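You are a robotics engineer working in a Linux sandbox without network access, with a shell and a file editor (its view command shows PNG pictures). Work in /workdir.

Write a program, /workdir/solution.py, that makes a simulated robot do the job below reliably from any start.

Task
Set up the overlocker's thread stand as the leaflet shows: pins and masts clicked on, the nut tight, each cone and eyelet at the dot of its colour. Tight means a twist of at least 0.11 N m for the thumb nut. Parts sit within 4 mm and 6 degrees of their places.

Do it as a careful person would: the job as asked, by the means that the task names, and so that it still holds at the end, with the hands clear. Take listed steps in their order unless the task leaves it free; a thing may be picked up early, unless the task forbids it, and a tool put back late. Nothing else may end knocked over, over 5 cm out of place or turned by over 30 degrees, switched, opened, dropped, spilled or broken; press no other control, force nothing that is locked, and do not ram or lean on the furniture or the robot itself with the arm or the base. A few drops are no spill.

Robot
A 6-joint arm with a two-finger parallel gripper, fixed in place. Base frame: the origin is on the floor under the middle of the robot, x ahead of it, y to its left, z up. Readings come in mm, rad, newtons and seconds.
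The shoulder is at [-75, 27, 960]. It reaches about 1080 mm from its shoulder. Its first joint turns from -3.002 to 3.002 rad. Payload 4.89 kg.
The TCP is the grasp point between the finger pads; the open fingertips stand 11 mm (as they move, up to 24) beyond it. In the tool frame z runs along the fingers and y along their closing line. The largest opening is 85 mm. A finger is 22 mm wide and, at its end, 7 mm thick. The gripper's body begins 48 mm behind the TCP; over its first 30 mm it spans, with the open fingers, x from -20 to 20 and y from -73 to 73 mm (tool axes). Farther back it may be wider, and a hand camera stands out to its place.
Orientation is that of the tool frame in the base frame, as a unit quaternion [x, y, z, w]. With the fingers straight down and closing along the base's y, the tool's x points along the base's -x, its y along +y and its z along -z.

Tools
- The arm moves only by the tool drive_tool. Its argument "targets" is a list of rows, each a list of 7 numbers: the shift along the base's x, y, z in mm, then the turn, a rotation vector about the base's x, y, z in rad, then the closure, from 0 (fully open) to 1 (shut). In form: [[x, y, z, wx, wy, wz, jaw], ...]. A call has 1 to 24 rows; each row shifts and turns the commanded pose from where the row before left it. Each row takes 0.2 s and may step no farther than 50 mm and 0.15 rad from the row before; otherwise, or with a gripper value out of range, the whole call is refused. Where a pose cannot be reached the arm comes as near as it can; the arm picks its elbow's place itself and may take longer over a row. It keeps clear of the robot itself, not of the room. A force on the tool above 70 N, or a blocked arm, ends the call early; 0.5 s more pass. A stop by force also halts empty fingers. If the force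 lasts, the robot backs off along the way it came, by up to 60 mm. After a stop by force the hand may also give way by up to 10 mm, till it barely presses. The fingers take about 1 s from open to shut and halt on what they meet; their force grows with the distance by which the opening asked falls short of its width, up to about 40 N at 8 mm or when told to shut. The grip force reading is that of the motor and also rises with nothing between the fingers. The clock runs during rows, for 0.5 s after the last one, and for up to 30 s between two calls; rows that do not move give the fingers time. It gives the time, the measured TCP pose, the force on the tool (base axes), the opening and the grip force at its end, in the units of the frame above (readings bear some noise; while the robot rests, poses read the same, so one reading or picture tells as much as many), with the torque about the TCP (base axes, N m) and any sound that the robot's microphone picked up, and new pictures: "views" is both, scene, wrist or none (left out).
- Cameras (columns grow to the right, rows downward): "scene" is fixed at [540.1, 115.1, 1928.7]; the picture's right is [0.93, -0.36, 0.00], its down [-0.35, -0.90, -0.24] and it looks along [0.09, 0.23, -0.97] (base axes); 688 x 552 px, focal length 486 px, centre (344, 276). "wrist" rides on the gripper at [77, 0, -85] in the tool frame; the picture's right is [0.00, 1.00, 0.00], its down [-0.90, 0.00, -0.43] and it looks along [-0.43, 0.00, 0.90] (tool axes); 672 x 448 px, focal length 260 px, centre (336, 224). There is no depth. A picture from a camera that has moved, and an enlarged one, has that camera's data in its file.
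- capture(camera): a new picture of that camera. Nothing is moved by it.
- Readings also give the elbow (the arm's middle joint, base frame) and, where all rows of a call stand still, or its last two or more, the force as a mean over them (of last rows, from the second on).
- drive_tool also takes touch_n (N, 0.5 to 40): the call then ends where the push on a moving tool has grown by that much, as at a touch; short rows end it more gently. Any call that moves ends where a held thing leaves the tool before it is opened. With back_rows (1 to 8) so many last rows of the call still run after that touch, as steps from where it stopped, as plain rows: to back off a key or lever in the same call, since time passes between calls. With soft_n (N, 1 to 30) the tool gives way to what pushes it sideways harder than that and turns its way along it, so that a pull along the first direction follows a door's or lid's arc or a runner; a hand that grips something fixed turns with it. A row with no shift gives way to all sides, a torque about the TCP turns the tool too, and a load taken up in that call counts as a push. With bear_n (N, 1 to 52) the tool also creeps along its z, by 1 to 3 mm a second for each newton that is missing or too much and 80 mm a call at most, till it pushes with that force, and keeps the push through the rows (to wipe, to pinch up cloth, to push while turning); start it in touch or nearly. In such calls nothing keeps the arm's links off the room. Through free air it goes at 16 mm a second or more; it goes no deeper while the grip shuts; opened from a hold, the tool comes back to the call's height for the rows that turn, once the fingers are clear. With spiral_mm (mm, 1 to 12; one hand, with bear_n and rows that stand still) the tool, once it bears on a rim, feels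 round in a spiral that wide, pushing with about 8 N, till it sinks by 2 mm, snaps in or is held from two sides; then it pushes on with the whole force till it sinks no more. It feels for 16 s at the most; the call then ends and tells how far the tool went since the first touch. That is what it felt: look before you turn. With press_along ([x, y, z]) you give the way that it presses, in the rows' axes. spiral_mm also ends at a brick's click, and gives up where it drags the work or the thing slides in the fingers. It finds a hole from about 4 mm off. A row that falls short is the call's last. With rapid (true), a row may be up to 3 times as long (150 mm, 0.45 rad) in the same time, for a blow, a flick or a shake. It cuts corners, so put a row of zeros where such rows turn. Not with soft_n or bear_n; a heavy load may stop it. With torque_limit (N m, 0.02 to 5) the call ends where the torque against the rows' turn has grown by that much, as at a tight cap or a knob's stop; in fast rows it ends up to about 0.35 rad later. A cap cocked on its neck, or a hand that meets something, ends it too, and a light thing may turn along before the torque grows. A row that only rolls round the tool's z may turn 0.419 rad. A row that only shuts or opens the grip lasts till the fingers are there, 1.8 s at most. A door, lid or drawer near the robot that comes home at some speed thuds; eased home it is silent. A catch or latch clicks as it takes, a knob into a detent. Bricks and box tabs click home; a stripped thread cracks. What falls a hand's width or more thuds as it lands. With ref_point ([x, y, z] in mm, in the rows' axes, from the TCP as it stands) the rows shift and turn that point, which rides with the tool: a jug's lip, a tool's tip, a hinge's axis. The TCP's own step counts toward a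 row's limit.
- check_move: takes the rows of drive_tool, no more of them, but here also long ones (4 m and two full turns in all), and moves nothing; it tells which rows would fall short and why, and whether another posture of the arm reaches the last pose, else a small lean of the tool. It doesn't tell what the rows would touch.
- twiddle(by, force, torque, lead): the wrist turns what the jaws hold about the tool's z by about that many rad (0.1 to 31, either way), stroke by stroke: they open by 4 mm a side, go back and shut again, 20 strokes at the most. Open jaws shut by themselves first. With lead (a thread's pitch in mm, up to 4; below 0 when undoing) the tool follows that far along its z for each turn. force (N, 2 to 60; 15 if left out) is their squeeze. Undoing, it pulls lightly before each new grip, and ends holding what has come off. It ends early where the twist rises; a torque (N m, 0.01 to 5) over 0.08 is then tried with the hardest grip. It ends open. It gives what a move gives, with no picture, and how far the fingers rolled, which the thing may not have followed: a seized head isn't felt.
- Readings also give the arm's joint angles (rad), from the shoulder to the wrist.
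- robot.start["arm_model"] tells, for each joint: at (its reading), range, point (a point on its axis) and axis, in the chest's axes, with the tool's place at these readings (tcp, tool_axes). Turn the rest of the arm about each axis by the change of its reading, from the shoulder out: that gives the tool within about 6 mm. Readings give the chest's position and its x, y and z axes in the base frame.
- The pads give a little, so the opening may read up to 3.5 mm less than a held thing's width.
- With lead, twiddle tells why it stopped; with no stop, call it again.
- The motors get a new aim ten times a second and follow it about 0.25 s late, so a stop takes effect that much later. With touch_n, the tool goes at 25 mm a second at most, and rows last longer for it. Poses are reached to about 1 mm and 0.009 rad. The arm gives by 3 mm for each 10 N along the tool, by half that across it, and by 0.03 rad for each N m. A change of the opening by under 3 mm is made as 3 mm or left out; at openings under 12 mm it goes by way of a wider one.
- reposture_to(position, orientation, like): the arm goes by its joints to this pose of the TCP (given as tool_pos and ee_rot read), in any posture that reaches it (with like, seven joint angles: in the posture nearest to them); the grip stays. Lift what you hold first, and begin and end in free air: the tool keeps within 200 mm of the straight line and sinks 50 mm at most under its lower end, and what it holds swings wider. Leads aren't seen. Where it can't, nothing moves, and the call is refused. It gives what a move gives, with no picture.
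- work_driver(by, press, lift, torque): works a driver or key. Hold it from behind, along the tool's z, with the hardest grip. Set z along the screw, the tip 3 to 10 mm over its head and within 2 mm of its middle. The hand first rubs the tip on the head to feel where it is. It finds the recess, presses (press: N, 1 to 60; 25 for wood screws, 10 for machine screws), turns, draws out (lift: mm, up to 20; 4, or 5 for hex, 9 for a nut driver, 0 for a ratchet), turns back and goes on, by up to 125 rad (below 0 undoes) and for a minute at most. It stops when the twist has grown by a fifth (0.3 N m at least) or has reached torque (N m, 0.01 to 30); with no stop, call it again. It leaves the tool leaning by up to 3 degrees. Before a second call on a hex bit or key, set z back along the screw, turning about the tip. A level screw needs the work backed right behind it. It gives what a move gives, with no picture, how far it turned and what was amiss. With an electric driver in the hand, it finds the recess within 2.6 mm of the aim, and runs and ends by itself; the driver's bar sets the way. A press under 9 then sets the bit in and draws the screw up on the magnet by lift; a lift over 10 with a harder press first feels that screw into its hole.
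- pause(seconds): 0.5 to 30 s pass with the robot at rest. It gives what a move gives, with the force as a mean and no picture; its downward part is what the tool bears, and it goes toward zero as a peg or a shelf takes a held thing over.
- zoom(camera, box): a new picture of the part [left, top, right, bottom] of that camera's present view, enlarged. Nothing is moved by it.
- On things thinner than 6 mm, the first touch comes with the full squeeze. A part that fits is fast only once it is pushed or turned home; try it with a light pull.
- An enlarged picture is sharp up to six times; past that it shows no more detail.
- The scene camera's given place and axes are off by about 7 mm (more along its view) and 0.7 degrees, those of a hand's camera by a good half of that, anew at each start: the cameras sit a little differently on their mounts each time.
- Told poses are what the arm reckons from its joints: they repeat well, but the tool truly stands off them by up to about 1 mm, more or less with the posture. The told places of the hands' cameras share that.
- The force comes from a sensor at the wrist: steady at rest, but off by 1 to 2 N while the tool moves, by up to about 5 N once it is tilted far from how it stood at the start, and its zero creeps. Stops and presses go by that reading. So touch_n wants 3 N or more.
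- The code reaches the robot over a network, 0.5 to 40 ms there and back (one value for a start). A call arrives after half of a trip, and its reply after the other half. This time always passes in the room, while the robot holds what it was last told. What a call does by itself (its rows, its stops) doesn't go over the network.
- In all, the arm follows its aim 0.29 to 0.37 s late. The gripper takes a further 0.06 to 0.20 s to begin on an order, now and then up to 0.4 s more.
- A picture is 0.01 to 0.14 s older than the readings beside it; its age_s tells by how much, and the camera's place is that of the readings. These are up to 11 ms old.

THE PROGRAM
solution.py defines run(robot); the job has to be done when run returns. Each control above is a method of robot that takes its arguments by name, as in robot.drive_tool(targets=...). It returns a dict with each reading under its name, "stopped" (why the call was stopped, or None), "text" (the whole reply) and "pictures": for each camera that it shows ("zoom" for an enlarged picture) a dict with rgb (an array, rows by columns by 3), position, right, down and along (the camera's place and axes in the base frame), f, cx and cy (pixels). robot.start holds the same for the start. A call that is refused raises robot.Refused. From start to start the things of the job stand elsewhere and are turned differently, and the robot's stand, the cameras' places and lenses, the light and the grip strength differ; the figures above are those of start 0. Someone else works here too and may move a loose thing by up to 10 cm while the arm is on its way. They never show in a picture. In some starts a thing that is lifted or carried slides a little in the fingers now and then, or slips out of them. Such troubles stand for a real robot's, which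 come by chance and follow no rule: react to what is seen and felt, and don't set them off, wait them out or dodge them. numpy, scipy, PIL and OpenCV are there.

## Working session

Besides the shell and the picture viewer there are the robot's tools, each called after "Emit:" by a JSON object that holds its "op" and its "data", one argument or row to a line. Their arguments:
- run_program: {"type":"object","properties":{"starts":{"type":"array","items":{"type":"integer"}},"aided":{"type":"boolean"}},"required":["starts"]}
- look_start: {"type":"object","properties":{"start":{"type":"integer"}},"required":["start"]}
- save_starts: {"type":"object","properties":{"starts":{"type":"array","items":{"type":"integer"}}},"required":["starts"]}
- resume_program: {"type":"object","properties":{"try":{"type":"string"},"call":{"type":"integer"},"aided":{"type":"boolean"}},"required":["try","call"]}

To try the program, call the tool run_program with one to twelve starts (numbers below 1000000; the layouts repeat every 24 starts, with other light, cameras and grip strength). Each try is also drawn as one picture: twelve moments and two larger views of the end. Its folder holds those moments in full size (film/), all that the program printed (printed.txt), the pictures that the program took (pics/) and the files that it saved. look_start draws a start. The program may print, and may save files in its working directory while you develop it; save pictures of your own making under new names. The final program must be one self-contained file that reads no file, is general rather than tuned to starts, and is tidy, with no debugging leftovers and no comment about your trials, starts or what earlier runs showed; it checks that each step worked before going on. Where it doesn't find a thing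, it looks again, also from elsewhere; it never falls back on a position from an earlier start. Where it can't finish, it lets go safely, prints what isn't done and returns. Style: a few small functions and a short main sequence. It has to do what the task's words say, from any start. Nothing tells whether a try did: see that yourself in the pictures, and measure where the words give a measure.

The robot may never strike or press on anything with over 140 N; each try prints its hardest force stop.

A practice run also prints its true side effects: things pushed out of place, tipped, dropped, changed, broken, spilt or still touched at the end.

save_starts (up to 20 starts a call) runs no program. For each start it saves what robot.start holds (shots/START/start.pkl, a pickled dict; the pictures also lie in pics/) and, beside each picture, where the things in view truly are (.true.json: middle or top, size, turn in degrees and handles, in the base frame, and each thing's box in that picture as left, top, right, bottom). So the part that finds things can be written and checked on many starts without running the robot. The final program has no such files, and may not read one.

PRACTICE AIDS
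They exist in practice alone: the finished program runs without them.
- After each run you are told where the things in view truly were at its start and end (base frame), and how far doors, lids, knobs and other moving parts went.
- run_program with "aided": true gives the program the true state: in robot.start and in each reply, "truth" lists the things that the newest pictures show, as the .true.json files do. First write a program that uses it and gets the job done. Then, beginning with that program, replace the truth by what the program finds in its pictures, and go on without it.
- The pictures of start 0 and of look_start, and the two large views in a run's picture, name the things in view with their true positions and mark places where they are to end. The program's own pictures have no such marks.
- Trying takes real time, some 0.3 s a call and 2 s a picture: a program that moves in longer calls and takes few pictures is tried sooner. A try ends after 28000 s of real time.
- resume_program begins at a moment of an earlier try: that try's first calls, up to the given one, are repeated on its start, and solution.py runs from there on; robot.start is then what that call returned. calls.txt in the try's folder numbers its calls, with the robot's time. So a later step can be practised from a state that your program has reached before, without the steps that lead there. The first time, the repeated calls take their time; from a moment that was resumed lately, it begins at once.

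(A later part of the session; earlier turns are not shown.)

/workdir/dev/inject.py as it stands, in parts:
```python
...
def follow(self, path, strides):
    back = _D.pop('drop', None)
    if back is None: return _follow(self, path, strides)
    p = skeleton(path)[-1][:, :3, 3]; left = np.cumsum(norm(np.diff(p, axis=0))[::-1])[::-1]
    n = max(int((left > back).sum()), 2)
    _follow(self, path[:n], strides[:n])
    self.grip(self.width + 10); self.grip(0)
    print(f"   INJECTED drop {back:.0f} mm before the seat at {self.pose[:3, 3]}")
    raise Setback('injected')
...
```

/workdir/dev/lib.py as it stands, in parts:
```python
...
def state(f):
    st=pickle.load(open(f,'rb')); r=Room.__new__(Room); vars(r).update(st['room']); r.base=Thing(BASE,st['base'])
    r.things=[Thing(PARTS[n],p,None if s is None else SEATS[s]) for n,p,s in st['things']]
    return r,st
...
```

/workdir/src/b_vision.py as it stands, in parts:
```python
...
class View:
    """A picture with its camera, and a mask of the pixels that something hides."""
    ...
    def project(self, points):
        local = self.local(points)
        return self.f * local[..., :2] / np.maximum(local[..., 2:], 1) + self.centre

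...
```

```bash
cd /workdir; for s in 0 2 4 5 8 9 10 11; do echo "=== $s"; grep -E "INJECTED|Setback|sought|   found|!" runs/026_start$s/printed.txt | awk 'NR>16' | grep -v "Setback: injected" | sed -e 's/; the commanded pose is now the measured one//' -e 's/ before the seat//' -e 's/  */ /g' | cut -c1-135 | awk '!s[substr($0,1,34)]++ || /INJ/' | head -30; done
```

```text
=== 0
 INJECTED drop 69 mm at [644.6 542.4 835.5]
 sought cone holder 0.75 [644.68 543.41 766.64] slant 4 | true cone holder [-0.68 -0.41 1.36] yaw 156.0 tilt 0 z [752.0, 784.0]
 sought cone holder 0.69 [644.68 543.41 766.59] slant 1 | true cone holder [-0.68 -0.41 1.41] yaw 156.0 tilt 0 z [752.0, 784.0]
 INJECTED drop 90 mm at [541.7 392.8 842.9]
 sought cone holder 0.78 [560.33 383.28 762.44] slant 14 | true cone holder [-0.33 -1.28 -0.44] yaw 162.0 tilt 15 z [738.0, 787.0]
 sought cone holder 0.79 [560.33 383.28 761.61] slant 14 | true cone holder [-0.33 -1.28 0.39] yaw 162.0 tilt 15 z [738.0, 787.0]
 ! 418 drive_tool None thud
 INJECTED drop 31 mm at [ 618.8 475.5 1011.4]
 sought guide bar 0.54 [636. 464.75 753.41] slant 0 | true thread guide bar [-3. 3.25 -0.41] yaw -136.0 tilt 23 z [740.0, 765.0]
 sought guide bar 0.69 [638.11 462.7 751.57] slant 0 | true thread guide bar [-5.11 5.3 1.43] yaw -136.0 tilt 23 z [740.0, 765.0]
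Setback: there is no way to take the guide bar.
 sought guide bar 0.69 [637.43 462.95 751.8 ] slant 1 | true thread guide bar [-4.43 5.05 1.2 ] yaw -136.0 tilt 23 z [740.0, 765.0]
 sought guide bar 0.70 [637.35 462.86 751.96] slant 1 | true thread guide bar [-4.35 5.14 1.04] yaw -136.0 tilt 23 z [740.0, 765.0]
 sought guide bar 0.69 [638.13 463.67 751.32] slant 0 | true thread guide bar [-5.13 4.33 1.68] yaw -136.0 tilt 23 z [740.0, 765.0]
 sought guide bar 0.69 [637.38 462.83 751.33] slant 0 | true thread guide bar [-4.38 5.17 1.67] yaw -136.0 tilt 23 z [740.0, 765.0]
=== 2
 INJECTED drop 121 mm at [543.5 693.5 829.5]
 sought spool pin 0.85 [544.77 694.31 773.85] slant 2 | true spool pin [-0.77 -1.31 -0.85] yaw 111.0 tilt 0 z [740.0, 806.0]
Setback: the cone holder is not where it should be.
 found cone holder 0.85 [761.02 338.5 755.87] 1.0 | true cone holder [ 1.98 -0.5 0.13] yaw -114.0 tilt 0 z [740.0, 772.0]
 INJECTED drop 20 mm at [641.1 519.5 874.5]
 INJECTED drop 117 mm at [618.1 474.1 851.8]
 sought mast extension 0.61 [671.8 371.57 753.08] slant 92 | true mast extension [ 3.2 0.43 -1.08] yaw 23.0 tilt 92 z [737.0, 767.0]
 ! 470 drive_tool None thud
 INJECTED drop 98 mm at [671.8 485.1 975.3]
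 sought thumb nut 0.62 [670.81 484.74 748.02] slant 0 | true long mast [-41.81 57.26 66.98] yaw 136.0 tilt 0 z [752.0, 877.0]
Setback: the arm finds no clear way.
 ! 498 drive_tool stopped in row 2: the force on the tool changed by as much as was asked; the commanded pose now lies on the row's lin
 ! 506 drive_tool stopped in row 2: the force on the tool changed by as much as was asked; the commanded pose now lies on the row's lin
 sought thumb nut 0.87 [672.53 486.59 748.02] slant 0 | true long mast [-25.53 54.41 67.98] yaw 144.0 tilt 0 z [753.0, 878.0]
Setback: the thumb nut did not come up.
 sought thumb nut 0.88 [674.24 350.65 748.6 ] slant 3 | true thumb nut [ 0.76 0.35 -0.6 ] yaw -173.0 tilt 0 z [740.0, 756.0]
 INJECTED drop 114 mm at [588.5 696.5 923. ]
 sought yellow cone 0.64 [537.29 666.57 768.5 ] slant 96 | true thread cone [-1.29 -1.57 -1.5 ] yaw -69.0 tilt 97 z [726.0, 807.0]
 sought yellow cone 0.78 [534.46 665.66 768.06] slant 94 | true thread cone [ 1.54 -0.66 -1.06] yaw -69.0 tilt 97 z [726.0, 807.0]
 INJECTED drop 40 mm at [613.4 624.7 939.8]
 sought green cone 0.63 [546.86 657.15 771.71] slant 104 | true thread cone [ 0.14 -1.15 -1.71] yaw 26.0 tilt 104 z [719.0, 822.0]
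 sought green cone 0.79 [545.83 656.92 769.3 ] slant 100 | true thread cone [ 1.17 -0.92 0.7 ] yaw 26.0 tilt 104 z [719.0, 822.0]
=== 4
 ! 44 drive_tool stopped in row 11: the held thing left the tool None
Setback: the arm stopped short (stopped in row 11: the held thing left the tool).
 found spool pin 0.64 [333.17 657.83 749.29] -0.1 | true spool pin [-3.17 2.17 -0.29] yaw -6.0 tilt 99 z [727.0, 770.0]
 ! 61 drive_tool stopped in row 22: the held thing left the tool None
 found spool pin 0.71 [406.6 438.76 749.29] -0.1 | true spool pin [-0.6 -0.76 -0.29] yaw -160.0 tilt 99 z [727.0, 770.0]
 INJECTED drop 51 mm at [573.8 534.4 824.4]
Setback: the spool pin is not where it should be.
 INJECTED drop 17 mm at [606.9 554. 857.9]
 sought cone holder 0.72 [536.35 564.28 766. ] slant 150 | true cone holder [-0.35 0.72 -2. ] yaw -89.0 tilt 151 z [733.0, 796.0]
 sought cone holder 0.75 [535.34 564.78 764.92] slant 151 | true cone holder [ 0.66 0.22 -0.92] yaw -89.0 tilt 151 z [733.0, 796.0]
=== 5
 INJECTED drop 41 mm at [512.3 586. 853.9]
 sought cone holder 0.67 [511.82 586.33 767.48] slant 3 | true cone holder [-0.82 0.67 0.52] yaw 41.0 tilt 0 z [752.0, 784.0]
 sought cone holder 0.66 [512.33 586.33 769.26] slant 2 | true cone holder [-1.33 0.67 -1.26] yaw 41.0 tilt 0 z [752.0, 784.0]
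 INJECTED drop 85 mm at [511.4 574.6 853.5]
 sought cone holder 0.70 [513.25 572.51 769.48] slant 8 | true cone holder [-2.25 2.49 -1.48] yaw -65.0 tilt 0 z [752.0, 784.0]
 sought cone holder 0.71 [511.91 573.84 768.79] slant 6 | true cone holder [-0.91 1.16 -0.79] yaw -65.0 tilt 0 z [752.0, 784.0]
 INJECTED drop 81 mm at [704.6 545.1 874.2]
 ! 593 drive_tool None thud
 INJECTED drop 73 mm at [521.6 525.9 948.8]
 found green cone 0.86 [439.34 496.11 767.13] -0.1 | true thread cone [-1.34 1.89 -0.13] yaw 88.0 tilt 97 z [715.0, 818.0]
 INJECTED drop 121 mm at [593.4 414. 913.9]
 sought blue cone 0.44 [519.11 385.06 776.36] slant 109 | true thread cone [-7.11 -4.06 -9.36] yaw 107.0 tilt 97 z [715.0, 818.0]
 sought blue cone 0.84 [512.53 380.27 768.65] slant 98 | true thread cone [-0.53 0.73 -1.65] yaw 107.0 tilt 97 z [715.0, 818.0]
=== 8
 INJECTED drop 96 mm at [ 718. -278.2 825.1]
 ! 50 drive_tool stopped in row 6: the held thing left the tool None
 sought spool pin 0.66 [ 775.96 -217.55 750.3 ] slant 98 | true spool pin [ 0.04 1.55 -1.3 ] yaw 148.0 tilt 99 z [728.0, 769.0]
 INJECTED drop 76 mm at [ 452.5 -403.4 824.4]
 sought spool pin 0.70 [ 435.76 -333.33 751.14] slant 97 | true spool pin [ 0.24 -0.67 -2.14] yaw -129.0 tilt 99 z [729.0, 769.0]
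 INJECTED drop 103 mm at [ 600.6 -448.8 817.3]
 sought cone holder 0.84 [ 681.02 -446.28 764.75] slant 100 | true cone holder [ 0.98 1.28 -0.75] yaw 29.0 tilt 98 z [725.0, 803.0]
Setback: the cone holder is not where it should be.
 sought cone holder 0.72 [ 384.36 -361.96 756.75] slant 0 | true cone holder [ 0.64 -0.04 -0.75] yaw 116.0 tilt 0 z [740.0, 772.0]
=== 9
 INJECTED drop 111 mm at [641.4 724.9 825.3]
 ! 48 drive_tool stopped in row 16: the held thing left the tool None
 found spool pin 0.79 [321.68 687.82 749.52] -0.1 | true spool pin [-3.68 1.18 -0.52] yaw 45.0 tilt 99 z [728.0, 770.0]
 INJECTED drop 64 mm at [683.2 559.3 829.8]
 INJECTED drop 19 mm at [625.7 557.3 825.9]
 found mast extension 0.74 [948.05 154.88 796.91] 1.0 | true mast extension [-0.05 -1.88 -0.91] yaw -57.0 tilt 0 z [740.0, 852.0]
 INJECTED drop 22 mm at [742.5 659.7 858. ]
 sought cone holder 0.79 [772.17 588.85 775.54] slant 94 | true cone holder [-0.17 -0.85 -0.54] yaw 159.0 tilt 96 z [742.0, 808.0]
 sought cone holder 0.81 [772.17 588.85 775.58] slant 96 | true cone holder [-0.17 -0.85 -0.58] yaw 159.0 tilt 96 z [742.0, 808.0]
Setback: the cone holder is not where it should be.
 found cone holder 0.89 [706.08 339.13 756.76] 1.0 | true cone holder [-2.08 -4.13 -0.76] yaw -142.0 tilt 0 z [740.0, 772.0]
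=== 10
 INJECTED drop 81 mm at [615.5 514.6 823.4]
 INJECTED drop 82 mm at [548.5 486.8 860.8]
 sought cone holder 0.78 [557.25 473.42 765.18] slant 18 | true cone holder [-0.25 0.58 -2.18] yaw -25.0 tilt 18 z [737.0, 790.0]
 sought cone holder 0.76 [557.25 473.42 765.18] slant 17 | true cone holder [-0.25 0.58 -2.18] yaw -25.0 tilt 18 z [737.0, 790.0]
 INJECTED drop 107 mm at [525.3 447.8 818.2]
 sought cone holder 0.84 [532.13 436.31 757.18] slant 0 | true cone holder [-1.13 -0.31 -1.18] yaw 6.0 tilt 0 z [740.0, 772.0]
 INJECTED drop 67 mm at [489.8 547.6 924.3]
 sought long mast 0.63 [470.94 620.61 760.85] slant 102 | true long mast [-1.94 -1.61 -1.85] yaw 126.0 tilt 103 z [730.0, 789.0]
 sought long mast 0.64 [469.83 620.43 761.08] slant 101 | true long mast [-0.83 -1.43 -2.08] yaw 126.0 tilt 103 z [730.0, 789.0]
 ! 454 drive_tool None thud
 INJECTED drop 119 mm at [504.5 522.7 895. ]
Setback: no mast extension is to be seen.
=== 11
 INJECTED drop 16 mm at [721.6 243.4 823.3]
 INJECTED drop 91 mm at [589.6 278. 824.1]
 sought spool pin 0.69 [548.58 241.36 748.71] slant 98 | true spool pin [-1.58 -0.36 0.29] yaw 128.0 tilt 99 z [727.0, 770.0]
 ! 244 drive_tool stopped in row 6: the held thing left the tool None
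Setback: the arm stopped short (stopped in row 6: the held thing left the tool).
 found cone holder 0.61 [800.76 10.25 755.18] 1.0 | true cone holder [-7.76 -3.25 8.82] yaw -62.0 tilt 20 z [737.0, 790.0]
Setback: the cone holder is not where it should be.
 sought cone holder 0.66 [793.11 7.41 762.03] slant 15 | true cone holder [-0.11 -0.41 1.97] yaw -62.0 tilt 20 z [737.0, 790.0]
Setback: the arm finds no clear way.
 sought cone holder 0.89 [786.78 4.75 755.33] slant 0 | true cone holder [-0.78 -0.75 0.67] yaw -51.0 tilt 0 z [740.0, 772.0]
 INJECTED drop 67 mm at [745.9 330.6 872.1]
 ! 474 drive_tool None thud
 INJECTED drop 60 mm at [722.7 337.3 921.8]
 sought mast extension 0.55 [724.38 341.29 808.09] slant 0 | true mast extension [-0.38 -1.29 -0.09] yaw 43.0 tilt 0 z [752.0, 864.0]
 sought mast extension 0.60 [724.97 341. 806.04] slant 0 | true mast extension [-0.97 -1. 1.96] yaw 43.0 tilt 0 z [752.0, 864.0]
 ! 544 drive_tool None thud
 INJECTED drop 124 mm at [617.5 310.5 928.3]
 found guide bar 0.62 [583.45 278.21 745.33] 1.0 | true thread guide bar [-3.45 -8.21 7.67] yaw -34.0 tilt 14 z [739.0, 767.0]
 sought guide bar 0.60 [582.87 275.69 750.74] slant 2 | true thread guide bar [-2.87 -5.69 2.26] yaw -34.0 tilt 14 z [739.0, 767.0]
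Setback: there is no way to take the guide bar.
 sought guide bar 0.61 [582.79 275.64 751.62] slant 2 | true thread guide bar [-2.79 -5.64 1.38] yaw -34.0 tilt 14 z [739.0, 767.0]
 sought guide bar 0.60 [583.08 275.74 751.12] slant 2 | true thread guide bar [-3.08 -5.74 1.88] yaw -34.0 tilt 14 z [739.0, 767.0]
 sought guide bar 0.61 [583.35 275.61 752.08] slant 2 | true thread guide bar [-3.35 -5.61 0.92] yaw -34.0 tilt 14 z [739.0, 767.0]
 sought guide bar 0.61 [583.26 275.72 751.06] slant 2 | true thread guide bar [-3.26 -5.72 1.94] yaw -34.0 tilt 14 z [739.0, 767.0]
```

```bash
cd /workdir && grep -n "INJECTED drop 98" runs/026_start2/printed.txt; awk '/INJECTED drop 98/{f=1} f{print; n++} n>62{exit}' runs/026_start2/printed.txt | grep -v "sighting\|on seat" | cut -c1-250
```

```text
303:   INJECTED drop 98 mm before the seat at [671.8 485.1 975.3]
   INJECTED drop 98 mm before the seat at [671.8 485.1 975.3]
Setback: injected.
   last: clock: 1028.5 | tool_pos: [671.8, 485.1, 975.3] | ee_rot: [-0.318, 0.948, 0.001, 0.001] | ft_force: [-0.2, 0.3, 0.0] | mean force: [0.02, 0.36, 0.02] | ft_torque: [-0.01, -0.03, 0.0] | gripper_width: 0.0 | gripper_force: 31.1 | joint angles:
   look round [591.65 577.59 756.02] call 482
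      fits thumb nut [array([0.25, 0.78, 0.86, 0.76]), array([0.27, 0.36, 0.33, 0.32]), array([0.25, 0.75, 0.85, 0.79]), array([0.4 , 0.31, 0.25, 0.39])]
   sought thumb nut 0.62 [670.81 484.74 748.02] slant 0 | true long mast [-41.81  57.26  66.98] yaw 136.0 tilt 0 z [752.0, 877.0]
   settled [670.81 484.74 747.82] slant 0 astray False seat False | true long mast [-41.81  57.26  67.18] yaw 136.0 tilt 0 z [752.0, 877.0]
@call 488 clock 1067.9 real 1392 cpu 206
   examine thumb nut 0.96 [672.63 486.45 747.82] moved [0.32 1.71 0.  ] | true thumb nut [ 0.37 -1.45  0.18] yaw 151.0 tilt 0 z [740.0, 756.0]
   plan thumb nut cost 12 w 26 askew 0.0 up 1 seat True lean 0->0 q [0.5  0.92 1.21 2.13 1.57 0.63] -> [ 0.59  0.74  0.96  1.7   1.57 -0.22]
   confirm thumb nut 0.97 [-1.02 -0.59] | true thumb nut [ 0.37 -1.45  0.18] yaw 151.0 tilt 0 z [740.0, 756.0]
   grip 25.2 slip [-0.33 -0.45  0.37] [ 0.11 -0.01 -0.07] force [0.2, 0.7, 0.7]
Setback: the arm finds no clear way.
   last: clock: 1087.7 | tool_pos: [672.5, 486.1, 795.1] | ee_rot: [0.066, 0.998, 0.001, 0.0] | ft_force: [0.4, 0.3, -0.2] | ft_torque: [-0.01, 0.06, 0.0] | gripper_width: 25.2 | gripper_force: 41.5 | joint angles: [0.499, 0.883, 0.0, 1.201, 2.084, 1
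   ! 498 drive_tool stopped in row 2: the force on the tool changed by as much as was asked; the commanded pose now lies on the row's line, as far along as the tool got pop
Setback: the arm finds no clear way.
   last: clock: 1105.4 | tool_pos: [672.5, 486.7, 851.1] | ee_rot: [0.067, 0.998, -0.003, 0.004] | ft_force: [0.1, 0.4, -4.3] | ft_torque: [-0.14, -0.3, 0.02] | gripper_width: 84.7 | gripper_force: 0.1 | joint angles: [0.503, 0.82, 0.0, 1.162, 1.986,
   ! 506 drive_tool stopped in row 2: the force on the tool changed by as much as was asked; the commanded pose now lies on the row's line, as far along as the tool got pop
   look round [591.65 577.59 756.02] call 516
@call 522 clock 1141.8 real 1517 cpu 218
   look round [672.53 486.59 747.92] call 531
      fits thumb nut [array([0.89, 0.82, 0.86, 0.89], dtype=float32), array([0.27, 0.51, 0.49, 0.46]), array([0.25, 0.52, 0.47, 0.42]), array([0.89, 0.81, 0.87, 0.88], dtype=float32)]
   sought thumb nut 0.87 [672.53 486.59 748.02] slant 0 | true long mast [-25.53  54.41  67.98] yaw 144.0 tilt 0 z [753.0, 878.0]
   settled [672.53 486.59 747.82] slant 0 astray False seat False | true long mast [-25.53  54.41  68.18] yaw 144.0 tilt 0 z [753.0, 878.0]
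   examine thumb nut 0.96 [673.07 487.21 747.82] moved [0.54 0.61 0.  ] | true thumb nut [-0.07 -0.21  0.18] yaw 152.0 tilt 0 z [740.0, 756.0]
   plan thumb nut cost 49 w 26 askew 0.0 up 1 seat True lean 0->0 q [0.5  0.92 1.21 2.13 1.57 0.78] -> [ 0.58  0.77  0.9   1.68  1.57 -0.33]
   confirm thumb nut 0.96 [-0.87 -0.12] | true thumb nut [-0.07 -0.21  0.18] yaw 152.0 tilt 0 z [740.0, 756.0]
   grip 25.2 slip [-0.17  0.49  0.27] [ 0.11 -0.02 -0.21] force [0.4, 0.7, 0.5]
Setback: the thumb nut did not come up.
   last: clock: 1202.4 | tool_pos: [674.2, 486.7, 862.3] | ee_rot: [0.136, 0.991, 0.006, 0.005] | ft_force: [1.6, -3.4, -3.7] | ft_torque: [0.28, -0.09, 0.21] | gripper_width: 25.2 | gripper_force: 41.6 | joint angles: [0.497, 0.806, 0.0, 1.162, 1.98
   route 9 nodes of 91 least 0 lows [106 126  38  46  25]
   down [ 0.22 -0.28  0.  ]
@call 552 clock 1221.2 real 1666 cpu 243
   look round [673.42 351.98 747.82] call 562
      fits thumb nut [array([0.9 , 0.84, 0.91, 0.89], dtype=float32), array([0.8 , 0.27, 0.77, 0.84], dtype=float32), array([0.42, 0.51, 0.41, 0.45]), array([0.42, 0.47, 0.41, 0.45])]
   sought thumb nut 0.88 [674.24 350.65 748.6 ] slant 3 | true thumb nut [ 0.76  0.35 -0.6 ] yaw -173.0 tilt 0 z [740.0, 756.0]
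```

```bash
cd /workdir && cat >> dev/lib.py <<'E'
def look(f):
    r,st=state(f); vs=[View(*v) for v in st['views']]
    return r,vs,st
E
cat > dev/x3.py <<'E'
exec(open('/workdir/dev/lib.py').read())
rows=[]
for f,c in [('026_start10/look802',(504,523,790)),('026_start0/look568',(633,468,753)),('026_start11/look680',(580,270,753))]:
    r,vs,st=look(f'runs/{f}.pkl'); row=[]
    for v in vs:
        x,y=np.int32(v.project(np.array(c,float))); im=cv2.copyMakeBorder(v.rgb,200,200,200,200,0)[y+70:y+330,x+70:x+330]
        row.append(cv2.resize(im,None,fx=1.5,fy=1.5,interpolation=cv2.INTER_CUBIC))
    rows.append(np.hstack(row))
cv2.imwrite('pics/m.png',np.vstack(rows)[...,::-1])
E
python3 dev/x3.py; grep -A8 "look round" runs/026_start10/printed.txt | grep -E "look round|fits mast ext" | sed -e 's/, dtype=float32//g' -e 's/array//g' | tail -32 | head -12 | cut -c1-170
```

```text
      fits mast extension [([0.4 , 0.28, 0.4 , 0.3 ]), ([0.3 , 0.41, 0.31, 0.4 ]), ([0.33, 0.43, 0.33, 0.29]), ([0.42, 0.33, 0.42, 0.29])]
   look round [651.68 773.56 741.18] call 640
      fits mast extension [([0.33, 0.36, 0.23, 0.37]), ([0.28, 0.34, 0.34, 0.35]), ([0.28, 0.34, 0.34, 0.35]), ([0.29, 0.32, 0.38, 0.29])]
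   look round [357.68 815.56 741.18] call 650
      fits mast extension [([0.25, 0.45, 0.25, 0.44]), ([0.25, 0.34, 0.25, 0.41]), ([0.25, 0.33, 0.25, 0.4 ]), ([0.25, 0.32, 0.25, 0.32])]
   look round [840.68 353.56 741.18] call 659
      fits mast extension [([0.3 , 0.39, 0.29, 0.26]), ([0.25, 0.45, 0.25, 0.25]), ([0.25, 0.45, 0.25, 0.25]), ([0.25, 0.31, 0.31, 0.36])]
   look round [777.68  80.56 741.18] call 668
      fits mast extension [([0.31, 0.38, 0.34, 0.35]), ([0.31, 0.38, 0.24, 0.38]), ([0.32, 0.38, 0.34, 0.36]), ([0.3 , 0.36, 0.33, 0.34])]
   look round [ 63.68 815.56 741.18] call 679
      fits mast extension [([0.47, 0.43, 0.36, 0.42]), ([0.47, 0.42, 0.36, 0.43]), ([0.47, 0.41, 0.37, 0.41]), ([0.33, 0.25, 0.36, 0.34])]
   look round [492.76 541.51 757.18] call 690
```

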